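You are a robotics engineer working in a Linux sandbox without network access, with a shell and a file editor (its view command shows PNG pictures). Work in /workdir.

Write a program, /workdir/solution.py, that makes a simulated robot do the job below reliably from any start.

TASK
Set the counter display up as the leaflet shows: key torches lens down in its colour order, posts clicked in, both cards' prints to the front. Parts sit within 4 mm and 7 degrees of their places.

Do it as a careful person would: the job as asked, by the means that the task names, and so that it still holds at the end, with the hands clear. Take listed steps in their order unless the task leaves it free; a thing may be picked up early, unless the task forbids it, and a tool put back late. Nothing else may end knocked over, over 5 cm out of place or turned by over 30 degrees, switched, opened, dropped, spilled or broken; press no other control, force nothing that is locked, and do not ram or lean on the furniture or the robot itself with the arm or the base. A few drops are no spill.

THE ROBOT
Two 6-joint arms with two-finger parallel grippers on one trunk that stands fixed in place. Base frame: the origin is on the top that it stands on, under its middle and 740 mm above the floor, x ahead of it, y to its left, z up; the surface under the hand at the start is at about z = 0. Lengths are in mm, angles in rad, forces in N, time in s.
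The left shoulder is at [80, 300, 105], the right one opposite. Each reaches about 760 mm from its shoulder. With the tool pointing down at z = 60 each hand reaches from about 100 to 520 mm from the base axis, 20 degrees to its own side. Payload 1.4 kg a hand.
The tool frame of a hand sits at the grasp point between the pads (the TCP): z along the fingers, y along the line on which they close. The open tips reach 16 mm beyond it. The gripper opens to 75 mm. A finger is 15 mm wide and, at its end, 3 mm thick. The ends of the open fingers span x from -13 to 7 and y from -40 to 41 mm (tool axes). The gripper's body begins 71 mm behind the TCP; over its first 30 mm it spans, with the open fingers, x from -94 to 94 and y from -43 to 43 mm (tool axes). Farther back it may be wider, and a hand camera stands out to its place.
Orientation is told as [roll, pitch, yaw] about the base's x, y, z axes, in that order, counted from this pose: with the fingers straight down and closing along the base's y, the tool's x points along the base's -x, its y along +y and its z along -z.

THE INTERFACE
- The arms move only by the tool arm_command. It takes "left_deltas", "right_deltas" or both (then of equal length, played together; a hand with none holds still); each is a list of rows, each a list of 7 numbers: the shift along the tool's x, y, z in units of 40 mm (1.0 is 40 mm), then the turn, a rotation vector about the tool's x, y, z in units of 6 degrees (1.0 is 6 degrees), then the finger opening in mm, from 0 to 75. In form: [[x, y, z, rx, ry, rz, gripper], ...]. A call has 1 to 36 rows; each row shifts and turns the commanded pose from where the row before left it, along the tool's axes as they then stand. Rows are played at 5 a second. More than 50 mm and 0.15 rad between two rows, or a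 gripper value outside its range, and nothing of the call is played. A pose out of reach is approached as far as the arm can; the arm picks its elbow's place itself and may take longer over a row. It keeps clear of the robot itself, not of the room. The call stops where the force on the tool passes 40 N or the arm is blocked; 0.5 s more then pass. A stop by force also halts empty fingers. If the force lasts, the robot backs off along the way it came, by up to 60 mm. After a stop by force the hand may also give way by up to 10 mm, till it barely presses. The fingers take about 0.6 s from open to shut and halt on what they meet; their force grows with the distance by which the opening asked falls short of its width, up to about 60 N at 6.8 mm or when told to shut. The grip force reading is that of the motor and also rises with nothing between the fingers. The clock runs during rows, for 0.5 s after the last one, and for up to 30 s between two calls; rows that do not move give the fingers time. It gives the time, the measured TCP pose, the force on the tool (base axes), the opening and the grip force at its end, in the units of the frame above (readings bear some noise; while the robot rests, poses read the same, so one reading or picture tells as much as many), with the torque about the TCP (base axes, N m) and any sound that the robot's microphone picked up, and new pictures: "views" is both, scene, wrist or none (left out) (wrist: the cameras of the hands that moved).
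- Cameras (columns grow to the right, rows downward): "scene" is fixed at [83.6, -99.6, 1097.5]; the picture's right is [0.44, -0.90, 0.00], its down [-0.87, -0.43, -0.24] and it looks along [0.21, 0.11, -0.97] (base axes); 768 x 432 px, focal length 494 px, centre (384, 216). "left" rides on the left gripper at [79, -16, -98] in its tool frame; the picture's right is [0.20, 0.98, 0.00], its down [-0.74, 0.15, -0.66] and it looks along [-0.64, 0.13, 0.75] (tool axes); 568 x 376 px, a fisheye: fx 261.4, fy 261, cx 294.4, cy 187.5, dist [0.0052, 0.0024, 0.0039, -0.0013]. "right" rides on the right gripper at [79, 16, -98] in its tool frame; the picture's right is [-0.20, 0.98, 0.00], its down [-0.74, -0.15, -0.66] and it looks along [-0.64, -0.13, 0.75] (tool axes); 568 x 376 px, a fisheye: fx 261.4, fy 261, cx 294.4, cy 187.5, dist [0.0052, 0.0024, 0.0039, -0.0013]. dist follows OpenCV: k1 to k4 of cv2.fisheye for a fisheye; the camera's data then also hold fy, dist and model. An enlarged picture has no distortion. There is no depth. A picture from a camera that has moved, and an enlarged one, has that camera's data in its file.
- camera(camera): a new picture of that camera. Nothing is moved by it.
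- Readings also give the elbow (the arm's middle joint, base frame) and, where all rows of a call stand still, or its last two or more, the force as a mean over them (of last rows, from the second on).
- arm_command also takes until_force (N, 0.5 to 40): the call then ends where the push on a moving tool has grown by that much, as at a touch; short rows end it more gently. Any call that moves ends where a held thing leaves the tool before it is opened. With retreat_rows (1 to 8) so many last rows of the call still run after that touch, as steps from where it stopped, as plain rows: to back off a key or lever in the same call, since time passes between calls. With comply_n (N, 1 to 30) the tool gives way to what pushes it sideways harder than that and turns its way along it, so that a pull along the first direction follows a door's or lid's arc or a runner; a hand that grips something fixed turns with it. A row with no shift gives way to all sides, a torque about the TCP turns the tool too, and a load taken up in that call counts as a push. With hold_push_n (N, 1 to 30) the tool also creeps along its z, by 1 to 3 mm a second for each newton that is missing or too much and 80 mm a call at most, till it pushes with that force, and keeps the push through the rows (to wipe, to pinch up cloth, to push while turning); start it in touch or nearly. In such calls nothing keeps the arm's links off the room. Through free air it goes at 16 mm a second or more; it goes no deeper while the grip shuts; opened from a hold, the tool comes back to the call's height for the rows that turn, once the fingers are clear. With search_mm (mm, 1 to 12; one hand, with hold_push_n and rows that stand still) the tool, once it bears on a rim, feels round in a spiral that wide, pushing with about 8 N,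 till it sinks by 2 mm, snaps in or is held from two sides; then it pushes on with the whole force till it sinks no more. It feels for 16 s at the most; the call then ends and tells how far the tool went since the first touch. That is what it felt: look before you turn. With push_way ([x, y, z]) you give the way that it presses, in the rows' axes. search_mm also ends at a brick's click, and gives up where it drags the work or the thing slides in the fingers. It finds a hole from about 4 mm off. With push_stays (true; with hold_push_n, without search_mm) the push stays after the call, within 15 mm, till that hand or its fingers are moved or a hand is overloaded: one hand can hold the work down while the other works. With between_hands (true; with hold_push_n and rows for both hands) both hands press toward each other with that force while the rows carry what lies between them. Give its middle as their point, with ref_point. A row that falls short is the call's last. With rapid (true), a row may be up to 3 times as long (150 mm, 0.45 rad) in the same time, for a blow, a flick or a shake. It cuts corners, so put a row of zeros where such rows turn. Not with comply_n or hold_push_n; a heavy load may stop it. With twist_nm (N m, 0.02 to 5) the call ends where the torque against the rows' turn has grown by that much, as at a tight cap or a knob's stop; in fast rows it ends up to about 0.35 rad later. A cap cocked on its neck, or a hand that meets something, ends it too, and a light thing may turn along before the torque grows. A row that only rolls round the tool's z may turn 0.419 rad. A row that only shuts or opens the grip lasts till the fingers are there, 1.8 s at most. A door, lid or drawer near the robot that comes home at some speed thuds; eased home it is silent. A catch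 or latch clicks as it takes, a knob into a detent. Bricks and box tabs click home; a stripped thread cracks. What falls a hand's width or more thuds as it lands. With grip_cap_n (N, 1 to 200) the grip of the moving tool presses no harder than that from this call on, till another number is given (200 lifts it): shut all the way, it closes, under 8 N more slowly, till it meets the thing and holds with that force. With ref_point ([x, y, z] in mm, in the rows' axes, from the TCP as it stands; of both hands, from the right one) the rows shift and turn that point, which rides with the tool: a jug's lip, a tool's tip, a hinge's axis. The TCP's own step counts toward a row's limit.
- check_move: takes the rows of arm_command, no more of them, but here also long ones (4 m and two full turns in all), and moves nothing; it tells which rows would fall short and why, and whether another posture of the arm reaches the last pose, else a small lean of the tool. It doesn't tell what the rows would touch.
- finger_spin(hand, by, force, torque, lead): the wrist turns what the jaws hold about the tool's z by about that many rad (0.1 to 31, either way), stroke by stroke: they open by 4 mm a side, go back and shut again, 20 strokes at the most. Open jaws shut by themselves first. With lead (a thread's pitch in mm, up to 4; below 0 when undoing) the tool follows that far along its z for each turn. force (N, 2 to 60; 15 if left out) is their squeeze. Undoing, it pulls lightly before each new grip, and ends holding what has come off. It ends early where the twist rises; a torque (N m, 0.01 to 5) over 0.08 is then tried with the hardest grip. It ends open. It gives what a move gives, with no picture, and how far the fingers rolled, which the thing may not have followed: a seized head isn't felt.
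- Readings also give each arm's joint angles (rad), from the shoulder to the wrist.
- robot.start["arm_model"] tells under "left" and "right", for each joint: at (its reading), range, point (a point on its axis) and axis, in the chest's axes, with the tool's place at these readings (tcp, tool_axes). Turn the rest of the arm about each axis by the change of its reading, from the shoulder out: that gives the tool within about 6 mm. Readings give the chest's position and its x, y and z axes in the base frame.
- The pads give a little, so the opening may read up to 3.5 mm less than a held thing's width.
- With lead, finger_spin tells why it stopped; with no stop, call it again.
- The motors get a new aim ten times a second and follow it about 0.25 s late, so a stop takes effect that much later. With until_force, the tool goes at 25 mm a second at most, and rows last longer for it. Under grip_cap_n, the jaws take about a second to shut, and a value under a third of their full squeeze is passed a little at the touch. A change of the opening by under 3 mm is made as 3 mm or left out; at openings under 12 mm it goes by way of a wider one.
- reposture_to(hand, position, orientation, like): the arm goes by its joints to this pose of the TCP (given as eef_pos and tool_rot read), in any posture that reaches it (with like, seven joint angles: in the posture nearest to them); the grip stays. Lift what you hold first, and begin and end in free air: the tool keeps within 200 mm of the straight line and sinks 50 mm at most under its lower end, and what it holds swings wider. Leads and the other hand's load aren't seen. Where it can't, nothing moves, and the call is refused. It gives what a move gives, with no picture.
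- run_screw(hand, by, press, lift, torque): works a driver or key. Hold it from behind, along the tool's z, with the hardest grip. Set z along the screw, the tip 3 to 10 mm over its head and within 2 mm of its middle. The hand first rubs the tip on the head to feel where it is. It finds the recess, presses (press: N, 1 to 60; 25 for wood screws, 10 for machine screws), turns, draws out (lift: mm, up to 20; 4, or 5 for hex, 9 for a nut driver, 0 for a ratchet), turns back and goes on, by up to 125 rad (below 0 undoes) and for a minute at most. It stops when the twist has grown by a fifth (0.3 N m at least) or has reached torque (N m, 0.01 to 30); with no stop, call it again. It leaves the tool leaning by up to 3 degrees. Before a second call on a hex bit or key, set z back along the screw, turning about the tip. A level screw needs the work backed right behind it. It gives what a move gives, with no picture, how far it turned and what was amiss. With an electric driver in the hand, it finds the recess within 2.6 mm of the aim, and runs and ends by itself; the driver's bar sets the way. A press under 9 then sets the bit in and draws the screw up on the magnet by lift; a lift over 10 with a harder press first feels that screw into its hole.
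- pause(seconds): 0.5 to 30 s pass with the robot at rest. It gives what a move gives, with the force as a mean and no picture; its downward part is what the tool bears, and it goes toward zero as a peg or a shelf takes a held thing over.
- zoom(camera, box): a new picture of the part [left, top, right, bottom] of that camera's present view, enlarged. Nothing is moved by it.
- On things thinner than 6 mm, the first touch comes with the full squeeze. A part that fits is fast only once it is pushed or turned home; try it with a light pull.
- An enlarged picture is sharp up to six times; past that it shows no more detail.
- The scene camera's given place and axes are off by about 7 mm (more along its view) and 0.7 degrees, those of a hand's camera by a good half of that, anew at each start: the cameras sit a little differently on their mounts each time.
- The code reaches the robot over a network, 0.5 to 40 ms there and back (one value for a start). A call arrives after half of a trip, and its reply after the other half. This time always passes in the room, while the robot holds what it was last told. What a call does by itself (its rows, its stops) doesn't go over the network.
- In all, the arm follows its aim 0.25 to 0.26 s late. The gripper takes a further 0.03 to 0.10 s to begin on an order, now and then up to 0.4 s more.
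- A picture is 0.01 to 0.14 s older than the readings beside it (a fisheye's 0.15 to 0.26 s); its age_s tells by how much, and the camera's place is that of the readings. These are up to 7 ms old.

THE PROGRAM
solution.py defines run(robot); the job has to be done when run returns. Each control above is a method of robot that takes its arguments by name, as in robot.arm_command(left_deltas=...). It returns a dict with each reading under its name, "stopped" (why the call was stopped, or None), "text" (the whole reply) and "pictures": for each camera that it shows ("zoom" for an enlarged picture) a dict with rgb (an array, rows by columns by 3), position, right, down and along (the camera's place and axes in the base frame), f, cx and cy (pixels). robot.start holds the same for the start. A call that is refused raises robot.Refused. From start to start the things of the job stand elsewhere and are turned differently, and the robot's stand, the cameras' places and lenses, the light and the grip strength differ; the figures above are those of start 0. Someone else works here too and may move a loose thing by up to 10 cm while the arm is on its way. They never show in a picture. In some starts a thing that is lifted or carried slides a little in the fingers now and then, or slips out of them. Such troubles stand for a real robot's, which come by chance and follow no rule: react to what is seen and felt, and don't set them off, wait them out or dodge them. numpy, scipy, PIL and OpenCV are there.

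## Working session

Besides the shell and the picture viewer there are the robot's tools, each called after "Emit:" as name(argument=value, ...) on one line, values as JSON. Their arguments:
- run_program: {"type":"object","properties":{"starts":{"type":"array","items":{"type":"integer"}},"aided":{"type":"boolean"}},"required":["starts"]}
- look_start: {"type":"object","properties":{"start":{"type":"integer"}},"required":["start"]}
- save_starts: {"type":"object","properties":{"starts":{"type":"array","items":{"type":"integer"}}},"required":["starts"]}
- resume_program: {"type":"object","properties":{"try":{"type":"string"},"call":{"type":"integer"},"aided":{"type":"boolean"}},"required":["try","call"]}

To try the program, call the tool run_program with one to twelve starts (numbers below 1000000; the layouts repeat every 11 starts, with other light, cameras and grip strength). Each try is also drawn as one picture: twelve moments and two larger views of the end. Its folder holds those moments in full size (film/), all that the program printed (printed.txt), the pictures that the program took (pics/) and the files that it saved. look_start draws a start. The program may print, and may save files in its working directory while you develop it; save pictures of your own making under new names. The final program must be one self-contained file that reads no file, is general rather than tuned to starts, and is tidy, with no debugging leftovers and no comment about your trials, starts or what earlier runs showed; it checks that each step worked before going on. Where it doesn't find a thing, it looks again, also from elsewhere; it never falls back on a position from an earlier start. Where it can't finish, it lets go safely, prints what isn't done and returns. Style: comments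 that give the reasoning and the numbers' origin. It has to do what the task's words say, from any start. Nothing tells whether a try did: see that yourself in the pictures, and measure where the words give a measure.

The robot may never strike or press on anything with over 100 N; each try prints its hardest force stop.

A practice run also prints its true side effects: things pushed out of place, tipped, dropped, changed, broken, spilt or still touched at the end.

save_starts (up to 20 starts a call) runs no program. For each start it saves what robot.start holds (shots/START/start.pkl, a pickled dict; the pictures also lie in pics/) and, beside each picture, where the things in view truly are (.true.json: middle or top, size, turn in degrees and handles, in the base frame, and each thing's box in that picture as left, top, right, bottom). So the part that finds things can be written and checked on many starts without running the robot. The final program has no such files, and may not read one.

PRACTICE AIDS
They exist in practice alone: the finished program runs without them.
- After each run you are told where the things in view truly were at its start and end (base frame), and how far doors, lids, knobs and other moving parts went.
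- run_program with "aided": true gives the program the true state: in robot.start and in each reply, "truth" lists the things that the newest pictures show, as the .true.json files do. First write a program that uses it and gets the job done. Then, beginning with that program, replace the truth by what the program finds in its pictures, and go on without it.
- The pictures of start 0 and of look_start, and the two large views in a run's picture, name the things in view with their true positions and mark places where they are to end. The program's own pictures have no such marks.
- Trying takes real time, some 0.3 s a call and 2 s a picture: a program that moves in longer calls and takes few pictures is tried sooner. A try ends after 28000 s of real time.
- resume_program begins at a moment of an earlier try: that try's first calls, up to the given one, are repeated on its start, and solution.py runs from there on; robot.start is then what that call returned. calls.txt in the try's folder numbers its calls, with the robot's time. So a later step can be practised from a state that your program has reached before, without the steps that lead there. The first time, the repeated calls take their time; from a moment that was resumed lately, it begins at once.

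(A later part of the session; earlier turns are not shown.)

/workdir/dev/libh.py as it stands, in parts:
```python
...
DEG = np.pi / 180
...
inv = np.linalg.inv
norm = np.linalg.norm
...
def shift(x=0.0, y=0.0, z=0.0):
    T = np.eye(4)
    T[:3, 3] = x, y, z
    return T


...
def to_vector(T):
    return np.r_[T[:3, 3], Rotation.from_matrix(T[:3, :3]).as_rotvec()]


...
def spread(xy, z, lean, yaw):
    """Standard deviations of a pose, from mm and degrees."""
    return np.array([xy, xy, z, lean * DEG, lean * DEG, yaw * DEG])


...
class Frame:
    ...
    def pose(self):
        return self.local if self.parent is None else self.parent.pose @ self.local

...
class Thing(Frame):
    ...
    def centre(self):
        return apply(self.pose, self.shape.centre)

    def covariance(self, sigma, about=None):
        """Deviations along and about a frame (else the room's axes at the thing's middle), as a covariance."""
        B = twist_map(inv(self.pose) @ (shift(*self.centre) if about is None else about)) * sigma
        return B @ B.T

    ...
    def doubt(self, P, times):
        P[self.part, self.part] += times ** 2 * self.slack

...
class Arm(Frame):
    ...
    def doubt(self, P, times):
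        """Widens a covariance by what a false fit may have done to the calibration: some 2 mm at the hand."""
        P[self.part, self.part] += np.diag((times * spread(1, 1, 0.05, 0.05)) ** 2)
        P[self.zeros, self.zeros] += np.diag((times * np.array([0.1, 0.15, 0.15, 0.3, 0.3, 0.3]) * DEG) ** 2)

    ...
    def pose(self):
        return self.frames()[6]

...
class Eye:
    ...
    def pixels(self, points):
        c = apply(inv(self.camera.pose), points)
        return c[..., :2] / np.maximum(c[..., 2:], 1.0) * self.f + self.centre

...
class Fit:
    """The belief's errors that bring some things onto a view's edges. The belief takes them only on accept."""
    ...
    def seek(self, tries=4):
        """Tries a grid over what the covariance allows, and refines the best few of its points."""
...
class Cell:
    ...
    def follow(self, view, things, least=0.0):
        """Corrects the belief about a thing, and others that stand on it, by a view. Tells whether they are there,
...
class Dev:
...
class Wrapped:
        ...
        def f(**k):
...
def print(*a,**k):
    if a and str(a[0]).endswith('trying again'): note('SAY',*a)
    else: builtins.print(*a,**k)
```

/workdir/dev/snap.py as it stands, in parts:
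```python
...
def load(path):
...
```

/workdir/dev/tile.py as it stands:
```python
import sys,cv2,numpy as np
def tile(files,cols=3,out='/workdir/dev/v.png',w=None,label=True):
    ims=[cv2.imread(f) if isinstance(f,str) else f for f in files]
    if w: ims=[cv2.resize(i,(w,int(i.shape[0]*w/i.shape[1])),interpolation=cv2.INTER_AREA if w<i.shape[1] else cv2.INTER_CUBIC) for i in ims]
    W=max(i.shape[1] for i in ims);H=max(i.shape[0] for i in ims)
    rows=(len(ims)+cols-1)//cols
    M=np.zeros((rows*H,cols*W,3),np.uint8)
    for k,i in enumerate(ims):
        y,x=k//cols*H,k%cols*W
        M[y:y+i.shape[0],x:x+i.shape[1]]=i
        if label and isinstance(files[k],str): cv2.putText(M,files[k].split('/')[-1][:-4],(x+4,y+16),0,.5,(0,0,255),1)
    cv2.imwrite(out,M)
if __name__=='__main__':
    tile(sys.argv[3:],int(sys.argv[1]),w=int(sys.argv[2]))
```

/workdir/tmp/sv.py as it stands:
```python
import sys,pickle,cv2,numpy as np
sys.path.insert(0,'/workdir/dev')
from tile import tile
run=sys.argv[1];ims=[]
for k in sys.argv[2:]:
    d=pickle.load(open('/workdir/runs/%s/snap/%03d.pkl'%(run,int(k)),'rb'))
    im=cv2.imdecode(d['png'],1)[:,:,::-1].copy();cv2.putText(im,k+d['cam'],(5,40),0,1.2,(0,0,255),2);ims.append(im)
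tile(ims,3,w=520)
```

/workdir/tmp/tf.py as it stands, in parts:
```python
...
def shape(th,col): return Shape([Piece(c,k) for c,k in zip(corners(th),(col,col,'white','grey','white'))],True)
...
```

```bash
cd /workdir && cat dev/snap.py; sed -n 812,860p runs/051_start200/log.txt | cut -c1-150; sed -n 1232,1257p runs/051_start200/log.txt | cut -c1-150; sed -n '/^class Fit/,$p' src/e_fit.py
```

```text
"""load a snapshot of the belief with its picture"""
import sys,os,re,pickle;sys.path.insert(0,'/workdir/dev')
import libh as L
from libh import *
from fake import Fake
def kinds(): 
    K={}
    for v in list(vars(L).values())+list(L.TORCHES.values()):
        if isinstance(v,L.Kind): K[v.name]=v
    return K
def load(path):
    d=pickle.load(open(path,'rb'));run=os.path.dirname(os.path.dirname(os.path.abspath(path)))
    f=run+'/start.pkl'
    if not os.path.exists(f): f='/workdir/shots/%s/start.pkl'%run.split('start')[-1]
    r=Fake(f,L);c=Cell(r);K=kinds();Dev.cell=c;Dev.truth=d['truth']
    for name,found,home,slack,parent in d['things']:
        t=c.add(K[name]);t.found,t.home,t.slack=found,home,slack
    for t,(*_,parent) in zip(c.things,d['things']): t.parent=c.hands[parent] if isinstance(parent,str) else None if parent is None else c.things[parent]
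    if len(d['x'])<len(c.belief.x):
        keep=np.r_[0:c.left.lens.part.start,c.right.lens.part.stop:len(c.belief.x)];x=c.belief.x.copy();P=c.belief.P.copy();x[keep]=d['x'];P[np.ix_(keep,keep)]=d['P'];d['x'],d['P']=x,P
    c.belief.x,c.belief.P=d['x'],d['P'];c.scene_camera.home=d['scene'];c.side_wall=d['wall'];c.far_left=d.get('far_left');c.tints=d.get('tints',{})
    for k,(q,lev,op,cam,aim,held) in d['hands'].items():
        h=c.hands[k];h.q,h.levers,h.opening,h.camera.home,h.aim=q,lev,op,cam,aim;h.held=None if held is None else c.things[held]
        r.T[k]=h.reading(q);r.g[k]=op
    pic=dict(d['picture'],rgb=cv2.imdecode(d['png'],1));Dev.picture=pic;Dev.cam=d['cam']
    return c,View(pic,c.scene_camera if d['cam']=='scene' else c.hands[d['cam']].lens,c.bodies(),c.tints.get(d['cam'],0.))
def true_pose(name,k=0):
    t=[t for t in Dev.truth if t['name']==name][k];return shift(*t['centre'][:2],t['foot_top_z'][0])@turn(z=t['yaw']*DEG)
[236 c645 1374s]   fit right low step match 0.90 surprise 0 n 242 moved 0.1/0.0
[237 c646 1375s]   fit right tall step match 0.92 surprise 0 n 154 moved 0.2/0.0
[238 c647 1376s]   fit right green torch match 0.98 surprise 1 n 263 moved 0.1/0.7
[239 c648 1377s]   fit right purple torch match 0.96 surprise 1 n 392 moved 0.5/0.3
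[240 c649 1378s]   fit right red torch match 0.97 surprise 0 n 396 moved 0.2/0.4
[241 c650 1379s]   fit right yellow torch match 0.98 surprise 0 n 283 moved 0.3/0.1
[242 c651 1379s]   fit right red torch match 0.86 surprise 0 n 250 moved 0.0/0.0
[243 c652 1381s]   fit right yellow torch match 0.94 surprise 1 n 392 moved 0.4/0.4
[244 c653 1382s]   fit right green torch match 0.96 surprise 1 n 333 moved 0.3/0.5
[245 c654 1384s]   fit right purple torch match 0.98 surprise 0 n 381 moved 0.3/0.3
[245 c654 1385s] PLAN post right take cost 9.6 at (535 -366 6 | -0 -0 -92) (0 -9 94 | 180 45 -90)
[245 c654 1385s] > take right post
[245 c654 1385s] > grip right post
[246 c656 1391s]   fit right rack++++ match 0.91 surprise 2 n 1551 moved 1.0/0.2
[246 c657 1391s]     glide right (509 -365 117 | -180 45 178) miss [-2.5 -0.6  0.5] 0.3 F [-3.7, 0.9, -0.8] open 34.2
[246 c658 1392s]     glide right (509 -365 117 | -180 45 178) miss [0.4 1.6 1. ] 0.2 F [3.2, -1.8, 1.1] open 34.2
[246 c659 1392s]     glide right (509 -365 117 | -180 45 178) miss [1.1 0.5 0.9] 0.3 F [-2.4, 0.4, -0.1] open 34.2
[247 c660 1395s]   fit right rack+ match 0.78 surprise 4 n 793 moved 1.9/0.2
[247 c660 1396s]   fit right rack+ match 0.79 surprise 1 n 789 moved 1.2/0.4
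[247 c660 1398s]   fit right rack+ match 0.78 surprise 1 n 786 moved 2.0/0.6
[247 c660 1398s]   fit right post match 0.88 surprise 0 n 372 moved 0.0/0.0
[247 c661 1399s]     glide right (527 -366 100 | -180 45 178) miss [-1.2  0.3 -1.8] 0.4 F [-1.7, 0.5, 0.1] open 34.2
[247 c662 1400s]     glide right (527 -366 100 | -180 45 178) miss [-0.2 -0.3  0.5] 0.1 F [-2.1, 0.2, -0.2] open 34.2
[247 c664 1403s]     glide right (528 -366 136 | 180 45 178) miss [-0.7  0.2 -6. ] 1.0 F [-0.5, 0.3, -1.9] open 17.4
[248 c665 1405s]   fit right post match 0.82 surprise 2 n 283 moved 1.4/0.6
[248 c665 1406s]   fit right post match 0.83 surprise 0 n 274 moved 2.8/1.5
[248 c665 1406s] STATE 665
[248 c665 1406s] PLAN post right set in cost 1.8 at (535 -366 35 | -1 1 -92) 
[248 c665 1406s] > set_in right
[249 c668 1419s]   fit right post match 0.90 surprise 0 n 292 moved 0.3/0.1
[249 c669 1420s]     glide right (236 -233 135 | -179 45 -93) miss [-0.6  0.4  0.6] 0.3 F [1.3, -2.0, 1.6] open 17.4
[249 c669 1420s] > second_eye right
[249 c670 1423s] > lower right
[249 c671 1423s]     glide right (236 -233 131 | -179 45 -93) miss [ 0.3 -0.3  1.1] 0.3 F [-1.2, 2.1, -1.3] open 17.4
[250 c672 1426s]   fit left base match 0.90 surprise 1 n 289 moved 1.5/0.2
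[250 c672 1426s]   fit left post match 0.84 surprise 7 n 322 moved 3.3/0.8
[250 c672 1427s]   fit left post match 0.84 surprise 1 n 310 moved 3.4/1.2
[251 c673 1429s]   fit right base match 0.95 surprise 10 n 140 moved 2.8/0.4
[251 c673 1429s]   fit right post match 0.89 surprise 8 n 292 moved 1.3/0.2
[251 c674 1430s]     glide right (236 -233 127 | -179 46 -93) miss [-0.4 -0.1  0.3] 0.2 F [1.6, -0.6, 0.2] open 17.4
[251 c675 1431s]     glide right (236 -233 127 | -179 46 -93) miss [ 0.9 -0.2  0.2] 0.2 F [0.7, -0.6, -0.2] open 17.4
[251 c676 1431s]     glide right (236 -233 127 | -179 46 -93) miss [ 0.2  0.8 -0.6] 0.2 F [-0.9, -0.5, -1.5] open 17.4
[251 c677 1432s]     glide right (236 -233 127 | -179 46 -93) miss [-0.2 -1.4 -0.5] 0.2 F [1.0, 0.3, 1.2] open 17.4
[251 c678 1432s]     glide right (236 -233 127 | -179 46 -93) miss [ 0.3 -0.5  0.2] 0.0 F [0.7, 0.1, -1.2] open 17.4
[252 c679 1435s]   fit left base match 0.90 surprise 1 n 337 moved 0.8/0.1
[252 c679 1436s]   fit left post match 0.70 surprise 2 n 331 moved 0.7/0.4
[252 c679 1437s]   fit left post match 0.88 surprise 1 n 316 moved 2.9/1.0
[253 c680 1439s]   fit right base match 0.93 surprise 5 n 161 moved 1.8/0.3
[253 c680 1440s]   fit right post match 0.86 surprise 7 n 288 moved 1.0/0.1
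[312 c930 2153s] DONE price card miss 0.7 0.3 
[312 c930 2153s] > return_rack
[312 c930 2153s] > put_all_down
[312 c930 2153s] > move rack right
[312 c930 2153s] > park left
[312 c931 2156s] > grip right rack
[313 c933 2159s]   fit right rack match 0.74 surprise 1 n 274 moved 1.3/0.2
[313 c933 2160s]   fit right rack match 0.71 surprise 0 n 275 moved 1.5/0.1
[313 c933 2161s]   fit right rack match 0.63 surprise 1 n 268 moved 1.8/1.1
[313 c934 2161s]     glide right (433 -434 52 | -180 12 -177) miss [-3.3 -1.4 -5.2] 1.2 F [5.5, -2.2, 1.5] open 42.4
[313 c935 2162s]     glide right (433 -434 52 | -180 12 -177) miss [-0.6  0.4 -2.1] 0.6 F [1.3, -0.8, -0.9] open 42.4
[314 c936 2163s]   fit right rack match 0.76 surprise 0 n 340 moved 0.2/0.1
[314 c936 2164s]   fit right rack match 0.73 surprise 0 n 342 moved 1.2/0.3
[314 c936 2164s]   fit right rack match 0.66 surprise 1 n 327 moved 1.5/1.0
[314 c937 2164s]     glide right (429 -434 28 | -180 12 -177) miss [-0.4 -0.7  1.3] 0.3 F [1.6, -1.1, 1.3] open 42.4
[314 c940 2172s]     glide right (526 -366 29 | -180 12 -178) miss [-6.  -4.  -0.2] 1.6 F [5.6, -2.8, 2.9] open 25.0
[314 c941 2172s]     glide right (526 -366 29 | -180 12 -178) miss [-5.  -3.3 -0.8] 1.2 F [-5.7, -1.3, 0.5] open 25.0
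[314 c942 2174s]     glide right (526 -366 26 | -180 12 -178) miss [-5.4 -4.9  1. ] 0.9 F [1.6, -2.6, 8.7] open 25.0
[314 c942 2174s] > let_go right
[314 c943 2175s]     glide right (521 -371 27 | -180 11 -178) miss [-1.  -2.8  0. ] 0.5 F [-0.5, -0.3, 4.4] open 25.0
[314 c945 2177s]     glide right (519 -371 73 | -180 11 -178) miss [ -8.9   0.9 -17.2] 2.8 F [-9.0, 1.0, -2.3] open 33.8
[315 c946 2179s]   fit right rack match 0.78 surprise 1 n 317 moved 1.7/0.1
[315 c946 2179s]   fit right rack match 0.74 surprise 0 n 319 moved 1.6/0.2
[315 c946 2180s]   fit right rack match 0.62 surprise 1 n 274 moved 2.5/1.0
[315 c946 2180s] > put_all_down
[315 c946 2180s] > complete
class Fit:
    """The belief's errors that bring some things onto a view's edges. The belief takes them only on accept."""

    def __init__(self, view, things, covariance):
        self.view, self.things, self.P = view, things, covariance
        self.belief = view.camera.belief
        self.start = self.x = self.belief.x.copy()
        self.marks, self.match, self.surprise = [], 0.0, 0.0

    def mark(self, outline, count):
        self.marks = [m for m in (Marks(self.view, thing, outline, count) for thing in self.things) if len(m) > 5]
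        # A part in its seat, beside others of its colour, may show little but its creases.
        if outline and sum(map(len, self.marks)) < 30:
            return self.mark(False, count)
        if self.marks:
            self.A = np.vstack([m.thing.twists() - self.view.camera.twists() for m in self.marks])
        return bool(self.marks)

    def gathered(self, name):
        return np.concatenate([getattr(m, name) for m in self.marks])

    def update(self, P):
        """The Kalman step from the start, under the covariance P: new errors, new covariance's loss, gain."""
        PA = P @ self.A.T
        S = self.A @ PA
        K = inv(np.eye(len(S)) + self.H @ S)
        return self.start + PA @ (K @ self.pull), (PA, K), self.pull @ S @ K @ self.pull

    def refine(self, x, reaches, count=300):
        """Wide searches use only edges between colours, which cannot be mistaken for a rib beside them."""
        self.belief.x, self.match = x.copy(), 0.0
        for reach in reaches:
            if not self.mark(reach > 1.6, count):
                break
            for widths in ((0.6, 0.3), (0.3, 0.2)):
                for m in self.marks:
                    m.search(reach)
                for width in widths:
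                    H, g = zip(*[m.equations(width * reach) for m in self.marks])
                    self.H = block_diag(*H)
                    self.pull = self.H @ self.A @ (self.belief.x - self.start) - np.concatenate(g)
                    self.belief.x, (_, K), _ = self.update(self.P)
        else:
            hits = np.concatenate([m.agreement() for m in self.marks])
            across, say = self.gathered("across"), self.gathered("say")
            # A long part that has slid along itself still meets its long edges, so the worst direction counts.
            missed = np.linalg.eigvals(inv(across.T @ across + 5 * np.eye(2)) @ across[~hits].T @ across[~hits]).real.max()
            self.match = min(say @ hits / (len(hits) + 6), 1.1 - missed)
            self.surprise = (K @ self.pull) @ self.A @ (self.belief.x - self.start)
        self.x, self.belief.x = self.belief.x, self.start.copy()
        return self.worth

    @property
    def worth(self):
        return self.match - 0.004 * self.surprise

    def seek(self, tries=4):
        """Tries a grid over what the covariance allows, and refines the best few of its points."""
        if not self.mark(True, 120):
            return self
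        uv, J = zip(*[m.projection() for m in self.marks])
        uv, scale = np.vstack(uv), self.gathered("scale")
        root = np.linalg.cholesky(self.P + np.diag(1e-6 * np.diag(self.P) + 1e-14))
        J = np.concatenate([j @ a for j, a in zip(J, np.split(self.A @ root, len(J)))])
        # Only a few mixtures of the errors move the picture much; the grid runs along those.
        _, size, modes = np.linalg.svd((J * scale[:, None, None]).reshape(-1, len(root)), full_matrices=False)
        size, modes = np.maximum(size[:6] / np.sqrt(len(uv)), 1e-6), modes[:6]
        pitch = max(1.5, 1.5 * np.median(scale))
        while np.prod(2 * np.floor(2.6 * size / pitch) + 1) > 20000:
            pitch *= 1.1
        grid = np.array(list(itertools.product(*[np.arange(-(2.6 * s // pitch), 2.6 * s // pitch + 1) * pitch / s for s in size])))
        grid, J = grid[norm(grid, axis=1) < 3], J @ modes.T
        less = max(1.0, 0.4 * pitch / np.median(scale))
        small = cv2.resize(self.view.log, None, fx=1 / less, fy=1 / less, interpolation=cv2.INTER_AREA)
        slope = np.concatenate(np.gradient(cv2.GaussianBlur(small, (0, 0), 1.5), axis=(1, 0)), 2) * 1.5 * np.sqrt(2 * np.pi)
        slope = np.pad(slope, ((1, 1), (1, 1), (0, 0)))
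        contrast, across, say, signed = map(self.gathered, ("contrast", "across", "say", "signed"))
        want = contrast / np.maximum(0.6 * (contrast ** 2).sum(1, keepdims=True), 0.05)
        want = (across[:, :, None] * want[:, None]).reshape(-1, 6).astype(np.float32)
        score = -0.004 * (grid ** 2).sum(1)
        for part in np.array_split(np.arange(len(grid)), 1 + len(grid) // 1000):
            at = ((uv + np.tensordot(grid[part], J, (1, 2)) + 0.5) / less + 1).astype(int)
            seen = slope[at[..., 1].clip(0, len(slope) - 1), at[..., 0].clip(0, slope.shape[1] - 1)]
            met = np.einsum("gpc,pc->gp", seen, want)
            score[part] += np.where(signed, met, np.abs(met)).clip(-0.3, 1) @ say / len(say)
        reaches = [r for r in (2 * pitch, pitch) if r > 2.5] + [2.5, 1.5, 0.8]
        best = (self.refine(self.start, reaches, 150), self.x)
        for _ in range(tries):
            if best[0] > 0.88 or not np.isfinite(score.max()):
                break
            step = grid[score.argmax()]
            score[norm((grid - step) * size, axis=1) < 2.1 * pitch] = -np.inf
            worth = self.refine(self.start + root @ (step @ modes), reaches, 150)
            if worth > best[0]:
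                best = (worth, self.x)
        self.refine(best[1], (1.2, 0.7))
        return self

    def accept(self, trust=1.0):
        """Keeps the result. Things are taken to have stayed put unless the picture speaks against it."""
        belief, self.H, self.pull = self.belief, trust * self.H, trust * self.pull
        stayed = self.update(self.P)[2] - self.update(belief.P)[2] < 16
        P = belief.P if stayed else self.P
        belief.x, (PA, K), _ = self.update(P)
        P = P - PA @ K @ self.H @ PA.T
        belief.P = (P + P.T) / 2
        return stayed
```

```bash
cd /workdir && cat > tmp/yaw1.py <<'E'
import sys;sys.path.insert(0,'/workdir/dev')
from snap import *
Dev.quiet=True;Dev.log=open('/dev/null','w')
run=sys.argv[1]
for n in map(int,sys.argv[2:]):
    c,v=load('/workdir/runs/%s/snap/%03d.pkl'%(run,n))
    ts=[t for t in c.things if 'torch' in t.name and t.found]
    t=min(ts,key=lambda t:norm(v.pixels([t.centre])[0]-v.size/2));base=c.things[2]
    rel=lambda: np.round(Rotation.from_matrix((inv(base.pose)@t.pose)[:3,:3]).as_euler('xyz',degrees=True),1)
    out=[t.name,t.centre.round(),'belief',rel(),'sd',np.round(np.sqrt(np.diag(c.belief.P)[t.part][3:])/DEG,1)]
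    P=c.belief.P.copy();t.doubt(P,1.5);f=Fit(v,[t],P).seek();x0=c.belief.x;c.belief.x=f.x;out+=['free',rel(),'%.2f'%f.match];c.belief.x=x0
    builtins.print(n,*out)
E
python3 tmp/yaw1.py 051_start200 233 234 238 239 240 241 242 243 244 245 $(seq 316 335) 2>&1 | cut -c1-200; sed -n 1274,1310p runs/051_start200/log.txt | cut -c1-120
```

```text
233 purple torch [ 404. -321.   49.] belief [ 0.1 -0.  -0.2] sd [0.8 0.8 4. ] free [ 0.9  0.2 -2.4] 0.98
234 purple torch [ 404. -321.   50.] belief [ 0.3 -0.1 -2.1] sd [0.7 0.4 0.9] free [ 1.5  0.1 -3.5] 0.97
238 green torch [ 263. -263.   73.] belief [ 0.4  0.3 -0.2] sd [0.4 0.3 0.7] free [1.1 0.3 2. ] 0.98
239 purple torch [ 311. -265.   73.] belief [-0.1  0.1 -1. ] sd [0.5 0.3 0.6] free [ 0.1  1.  -2.2] 0.97
240 red torch [ 359. -268.   73.] belief [0.4 0.2 2.4] sd [0.6 0.4 0.7] free [ 1.3 -0.   1.5] 0.97
241 yellow torch [ 407. -270.   73.] belief [ 0.5  0.7 -0.7] sd [0.4 0.3 0.5] free [0.7 0.5 0.2] 0.97
242 red torch [ 261. -313.   49.] belief [0.2 0.9 0.9] sd [0.4 0.3 0.6] free [1.1 0.4 1.1] 0.95
243 yellow torch [ 308. -316.   49.] belief [0.2 0.2 2.2] sd [0.5 0.4 0.7] free [0.4 1.  0. ] 0.94
244 green torch [ 356. -318.   49.] belief [ 0.4 -0.2  2.4] sd [0.4 0.3 0.6] free [ 1.3 -0.1  1. ] 0.96
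245 purple torch [ 404. -321.   50.] belief [ 0.6  0.1 -2.2] sd [0.4 0.2 0.5] free [ 1.2 -0.1 -3.1] 0.98
316 purple torch [ 311. -266.   73.] belief [ 0.1  0.1 -1.1] sd [0.5 0.3 0.5] free [-0.2  0.1 -2.3] 0.95
317 yellow torch [ 308. -316.   49.] belief [0.4 0.3 1.9] sd [0.4 0.3 0.5] free [0.3 0.8 0.6] 0.93
318 yellow torch [ 308. -316.   49.] belief [0.4 0.3 1.8] sd [0.4 0.3 0.5] free [0.4 0.8 0.5] 0.94
319 green torch [ 263. -264.   73.] belief [0.5 0.4 0.5] sd [0.4 0.3 0.5] free [1.1 0.3 2. ] 0.96
320 purple torch [ 311. -266.   73.] belief [ 0.1  0.1 -1.1] sd [0.5 0.3 0.5] free [ 1.   0.2 -1.4] 0.97
321 red torch [ 359. -268.   73.] belief [0.6 0.2 2.1] sd [0.4 0.3 0.5] free [ 0.8 -0.3 -0.8] 0.97
322 yellow torch [ 407. -271.   73.] belief [ 0.6  0.7 -0.6] sd [0.3 0.3 0.5] free [ 1.1 -0.   0.6] 0.98
323 red torch [ 261. -314.   49.] belief [0.3 0.9 0.9] sd [0.3 0.2 0.4] free [1.3 0.3 1.1] 0.95
324 yellow torch [ 308. -316.   49.] belief [0.4 0.3 1.8] sd [0.4 0.3 0.5] free [0.8 0.5 0.7] 0.95
325 green torch [ 357. -318.   49.] belief [ 0.7 -0.1  2. ] sd [0.3 0.2 0.4] free [1.2 0.  0.9] 0.97
326 purple torch [ 404. -321.   50.] belief [ 0.7  0.1 -2.4] sd [0.3 0.2 0.4] free [ 1.1 -0.1 -3. ] 0.98
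327 green torch [ 263. -264.   73.] belief [0.6 0.5 0.8] sd [0.3 0.2 0.4] free [0.9 0.6 1.8] 0.95
328 yellow torch [ 407. -271.   73.] belief [ 0.6  0.7 -0.3] sd [0.3 0.2 0.4] free [0.8 0.3 0.3] 0.96
329 purple torch [ 311. -266.   73.] belief [ 0.2  0.  -1.2] sd [0.4 0.2 0.4] free [ 0.4  0.3 -1.5] 0.95
330 green torch [ 357. -318.   49.] belief [ 0.8 -0.1  1.8] sd [0.3 0.2 0.4] free [1.2 0.4 0.6] 0.95
331 purple torch [ 404. -321.   50.] belief [ 0.7  0.1 -2.4] sd [0.3 0.2 0.3] free [ 0.3  0.2 -6.2] 0.87
332 green torch [ 263. -264.   73.] belief [0.6 0.4 0.8] sd [0.3 0.2 0.4] free [0.6 0.4 0.8] 0.00
333 yellow torch [ 407. -271.   73.] belief [ 0.6  0.7 -0.3] sd [0.3 0.2 0.4] free [ 0.6  0.7 -0.3] 0.00
Traceback (most recent call last):
  File "/workdir/tmp/yaw1.py", line 6, in <module>
    c,v=load('/workdir/runs/%s/snap/%03d.pkl'%(run,n))
        ~~~~^^^^^^^^^^^^^^^^^^^^^^^^^^^^^^^^^^^^^^^^^^
  File "/workdir/dev/snap.py", line 12, in load
    d=pickle.load(open(path,'rb'));run=os.path.dirname(os.path.dirname(os.path.abspath(path)))
                  ~~~~^^^^^^^^^^^
FileNotFoundError: [Errno 2] No such file or directory: '/workdir/runs/051_start200/snap/334.pkl'
[315 c946 2180s] > look_over
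[316 c948 2187s]   fit right base++++++++ match 0.88 surprise 2 n 1757 moved 1.1/0.1
[317 c949 2189s]   fit right low step match 0.94 surprise 1 n 238 moved 0.7/0.1
[318 c950 2191s]   fit right tall step match 0.88 surprise 0 n 182 moved 0.4/0.1
[319 c951 2192s]   fit right green torch match 0.93 surprise 1 n 245 moved 0.6/0.2
[320 c952 2193s]   fit right purple torch match 0.97 surprise 2 n 244 moved 0.9/0.1
[321 c953 2194s]   fit right red torch match 0.97 surprise 0 n 242 moved 0.3/0.2
[322 c954 2195s]   fit right yellow torch match 0.99 surprise 1 n 404 moved 0.3/0.3
[323 c955 2196s]   fit right red torch match 0.90 surprise 0 n 251 moved 0.3/0.0
[324 c956 2198s]   fit right yellow torch match 0.93 surprise 1 n 395 moved 0.5/0.3
[325 c957 2199s]   fit right green torch match 0.94 surprise 0 n 331 moved 0.3/0.2
[326 c958 2200s]   fit right purple torch match 0.97 surprise 0 n 391 moved 0.2/0.1
[327 c959 2201s]   fit right post match 0.94 surprise 1 n 245 moved 0.1/0.1
[328 c960 2202s]   fit right post match 0.89 surprise 0 n 311 moved 0.4/0.1
[329 c961 2203s]   fit right header card match 0.95 surprise 0 n 344 moved 0.5/0.0
[330 c962 2204s]   fit right price card match 0.98 surprise 0 n 346 moved 0.3/0.1
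[331 c964 2209s]   fit left base++++++++ match 0.93 surprise 2 n 1485 moved 0.7/0.1
[332 c965 2210s]   fit left cap match 0.93 surprise 0 n 337 moved 0.2/0.0
[333 c966 2211s]   fit left cap match 0.93 surprise 0 n 379 moved 0.3/0.1
[333 c966 2211s] > withdraw
[333 c966 2211s] > put_all_down
[333 c966 2211s] > park left
[333 c967 2213s] > park right
[333 c968 2214s] leaflet True (516 -106 0 | -0 -0 -81) 
[333 c968 2214s] rack True (526 -471 -0 | 0 -0 -88) 
[333 c968 2214s] base True (333 -289 -0 | -0 -0 -3) 
[333 c968 2214s] tall step True (335 -267 10 | -0 -0 -3) 
[333 c968 2214s] low step True (332 -318 10 | 0 -0 -3) 
[333 c968 2214s] red torch True (359 -268 42 | 1 0 -1) 
[333 c968 2214s] yellow torch True (407 -271 42 | 1 1 -3) 
[333 c968 2214s] green torch True (263 -264 42 | 1 0 -2) 
[333 c968 2214s] purple torch True (311 -266 42 | 0 0 -4) 
[333 c968 2214s] red torch True (260 -314 18 | 0 1 -2) 
[333 c968 2214s] yellow torch True (308 -316 18 | 0 0 -1) 
[333 c968 2214s] green torch True (357 -318 18 | 1 -0 -1) 
[333 c968 2214s] purple torch True (404 -321 19 | 1 0 -5) 
[333 c968 2214s] cap True (236 -225 157 | -0 -0 -3) 
```

```bash
cd /workdir && cat > tmp/yaw2.py <<'E'
import sys;sys.path.insert(0,'/workdir/dev')
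from snap import *
Dev.quiet=True;Dev.log=open('/dev/null','w')
run=sys.argv[1];k=int(sys.argv[2])
for n in map(int,sys.argv[3:]):
    c,v=load('/workdir/runs/%s/snap/%03d.pkl'%(run,n))
    t=c.things[k];p0=t.pose
    out=[Dev.cam,t.name,getattr(t.parent,'side',getattr(t.parent,'name',None)),t.centre.round(),'sd',np.round(np.sqrt(np.diag(c.belief.P)[t.part][3:])/DEG,1)]
    for grp in ([c.things[2]],):
        if t.centre[2]<100 and t.parent is not None and norm(t.centre-c.things[2].centre)<130: c.follow(v,c.things[2].stack+[c.things[4]])
    p0=t.pose
    P=c.belief.P.copy();P[t.part,t.part]+=t.covariance(spread(2,2,2,10),t.pose@shift(*t.shape.centre));f=Fit(v,[t],P).seek();x0=c.belief.x;c.belief.x=f.x
    out+=['free',np.round(to_vector(inv(p0)@t.pose)[3:]/DEG,1),'%.2f'%f.match];c.belief.x=x0
    builtins.print(n,*out)
E
grep -n "PLAN purple" runs/051_start200/log.txt | cut -c1-140; python3 tmp/yaw2.py 051_start200 12 220 221 222 223 224 225 226 228 229 230 231 232 233 234; python3 tmp/sv.py 051_start200 222 225 226 229 231 233
```

```text
277:[115 c237 548s] PLAN purple torch left take cost 5.5 at (220 43 13 | 101 -75 77) (8 2 5 | 0 78 -165)
289:[118 c247 559s] PLAN purple torch left hand over cost 5.2 at (221 44 44 | 103 -75 76) 
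305:[122 c262 584s] PLAN purple torch right set in cost 0.0 at (270 3 69 | -13 -54 63) 
358:[132 c300 643s] PLAN purple torch right set in cost 6.2 at (312 -264 64 | 0 -1 -3) 
740:[219 c588 1260s] PLAN purple torch left take cost 5.6 at (374 50 13 | 101 -75 82) (7 2 3 | 0 66 -165)
752:[222 c598 1272s] PLAN purple torch left hand over cost 4.1 at (375 52 38 | 104 -75 80) 
768:[226 c613 1297s] PLAN purple torch right set in cost 0.0 at (220 1 122 | 20 -39 48) 
220 left purple torch None [405.  52.  11.] sd [0.4 0.1 0. ] free [ 0.2  0.  -1.4] 0.97
221 left purple torch None [405.  52.  11.] sd [0.4 0.1 0. ] free [-0.2 -0.1  0.7] 0.98
222 left purple torch left [405.  53.  35.] sd [0.6 1.6 0.5] free [ 0.9  0.5 -0.7] 0.99
223 left purple torch left [213. -20. 143.] sd [0.3 0.3 0.5] free [ 0.8 -0.1 -1.5] 0.98
224 right purple torch left [214. -19. 143.] sd [0.3 0.2 0.5] free [1.8 0.7 0.7] 0.93
225 right purple torch left [215. -20. 143.] sd [0.3 0.2 0.4] free [1.8 0.5 0.5] 0.96
226 right purple torch right [217. -19. 144.] sd [1.7 0.5 0.5] free [2.  1.3 1.2] 0.96
228 right purple torch right [ 404. -321.  109.] sd [0.5 0.3 0.4] free [-0.  -0.9 -3.2] 0.96
229 left purple torch right [ 404. -321.   70.] sd [0.4 0.2 0.4] free [-0.4  0.  -3.4] 0.91
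230 right purple torch right [ 407. -319.   69.] sd [0.3 0.2 0.4] free [-0.  -0.3 -3.3] 0.96
231 left purple torch right [ 405. -321.   67.] sd [0.3 0.2 0.4] free [-1.2  0.2  1.2] 0.95
232 right purple torch right [ 407. -323.   67.] sd [0.3 0.2 0.4] free [ 0.1 -0.4 -3.1] 0.97
233 left purple torch low step [ 404. -321.   49.] sd [0.8 0.8 4. ] free [ 0.7  0.2 -2.1] 0.98
234 right purple torch low step [ 404. -321.   50.] sd [0.7 0.4 0.9] free [ 1.1  0.1 -1.3] 0.97
```

View /workdir/dev/v.png

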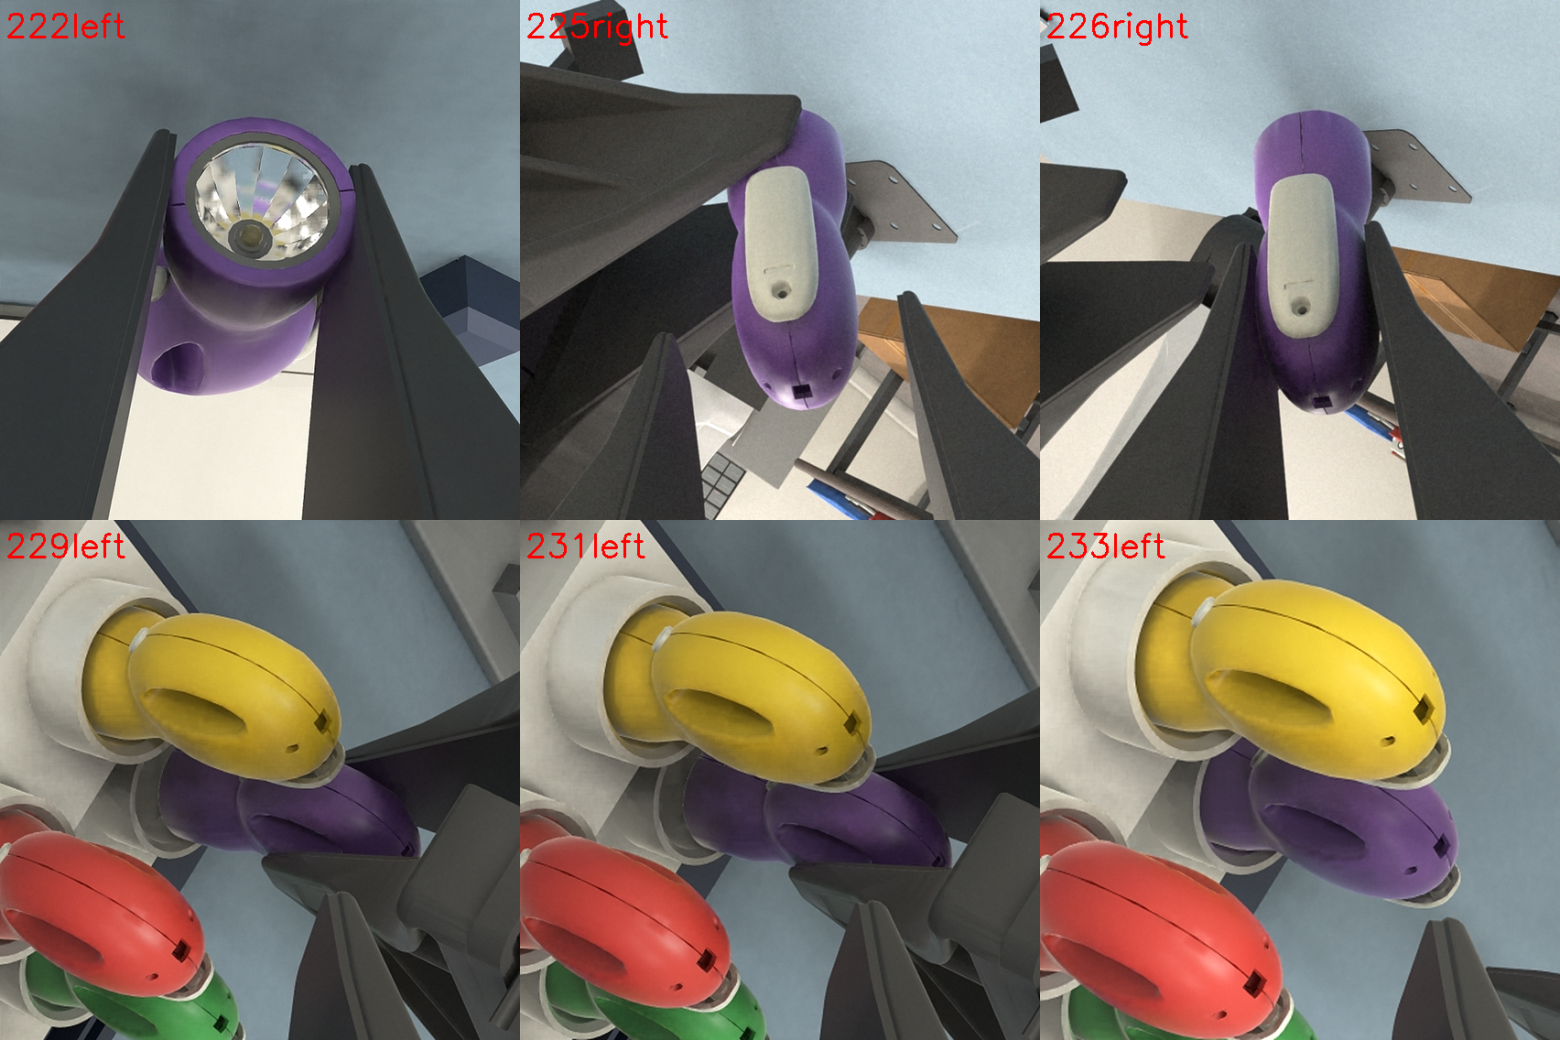

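```bash
cd /workdir && wc -l src/*.py && cat tmp/sim_a.txt | tail -30 && df -h . | tail -1
```

```text
    12 src/_head.py
   184 src/a_geom.py
   112 src/b_belief.py
   203 src/c_arm.py
   278 src/d_parts.py
   303 src/e_fit.py
   237 src/f_find.py
   259 src/g_hand.py
   333 src/h_cell.py
   197 src/i_plan.py
   466 src/j_skill.py
   229 src/k_job.py
  2813 total
63 ok 239s leaf(624,45,-89) base(237,-109,174) rack(474,-318,-72) low (97,-444,-174) tall(248,-351,-9) cap(403,-58,104) cap(125,175,-130) -> base (208,-43,48) steps 41 worst 12 [46, 22] 
64 ok 192s leaf(602,162,-84) base(282,-107,125) rack(504,-319,-65) low (238,-465,111) tall(406,-403,-66) cap(424,-111,-132) cap(160,203,13) -> base (217,-96,32) steps 40 worst 16 [46, 38] 
65 ok 150s leaf(594,-89,-85) base(340,-246,41) rack(495,-515,-68) low (310,-538,21) tall(29,-461,4) cap(312,66,-0) cap(168,-310,-140) -> base (369,-251,-3) steps 40 worst 10 [46, 18] 
66 ok 388s leaf(608,-83,-96) base(320,-248,60) rack(540,-557,-91) low (30,-482,-12) tall(260,-490,162) cap(295,62,156) cap(262,-44,129) -> base (356,-331,-31) steps 40 worst 6 [34, 26] 
67 ok 244s leaf(613,-125,-93) base(314,-291,19) rack(500,-538,-68) low (124,-562,117) tall(217,-485,113) cap(208,173,-96) cap(431,230,42) -> base (343,-256,-12) steps 42 worst 11 [46, 18] 
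68 ok 590s leaf(581,181,-91) base(225,65,-151) rack(432,-248,-110) low (230,-155,107) tall(316,-279,61) cap(299,583,-144) cap(317,520,13) -> base (232,-34,-103) steps 40 worst 19 [30, 46] 
69 ok 390s leaf(564,121,-83) base(331,-61,-74) rack(484,-356,-86) low (313,-278,163) tall(223,-464,67) cap(416,332,47) cap(110,-107,94) -> base (313,-88,11) steps 41 worst 12 [42, 34] 
70 ok 182s leaf(573,-116,-90) base(228,-288,111) rack(425,-479,-84) low (286,-551,-75) tall(169,-549,83) cap(317,-10,-42) cap(365,-216,-60) -> base (341,-235,0) steps 40 worst 10 [46, 22] 
71 ok 95s leaf(587,15,-86) base(266,-101,11) rack(455,-307,-63) low (367,-452,106) tall(59,-455,165) cap(307,378,79) cap(436,-123,2) -> base (240,-125,9) steps 40 worst 8 [38, 42] 
72 ok 77s leaf(630,46,-85) base(297,-107,-10) rack(488,-325,-86) low (342,-439,64) tall(264,-430,-117) cap(235,308,25) cap(464,-14,-146) -> base (247,-62,28) steps 40 worst 9 [42, 30] 
73 ok 97s leaf(564,-154,-97) base(263,-252,-158) rack(459,-525,-95) low (147,-482,-106) tall(223,-549,-93) cap(231,33,-89) cap(188,-112,171) -> base (305,-262,-144) steps 40 worst 6 [42, 30] 
74 ok 115s leaf(591,-93,-89) base(287,-288,118) rack(514,-541,-110) low (28,-477,-162) tall(251,-490,144) cap(378,-214,77) cap(258,118,109) -> base (334,-348,-35) steps 41 worst 11 [34, 34] 
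75 ok 139s leaf(621,200,-95) base(254,-68,-116) rack(408,-232,-108) low (268,-448,156) tall(587,-401,115) cap(380,46,159) cap(296,110,-89) -> base (274,-115,-115) steps 40 worst 16 [34, 42] 
/dev/vda        252G   39G   43G  48% /
```

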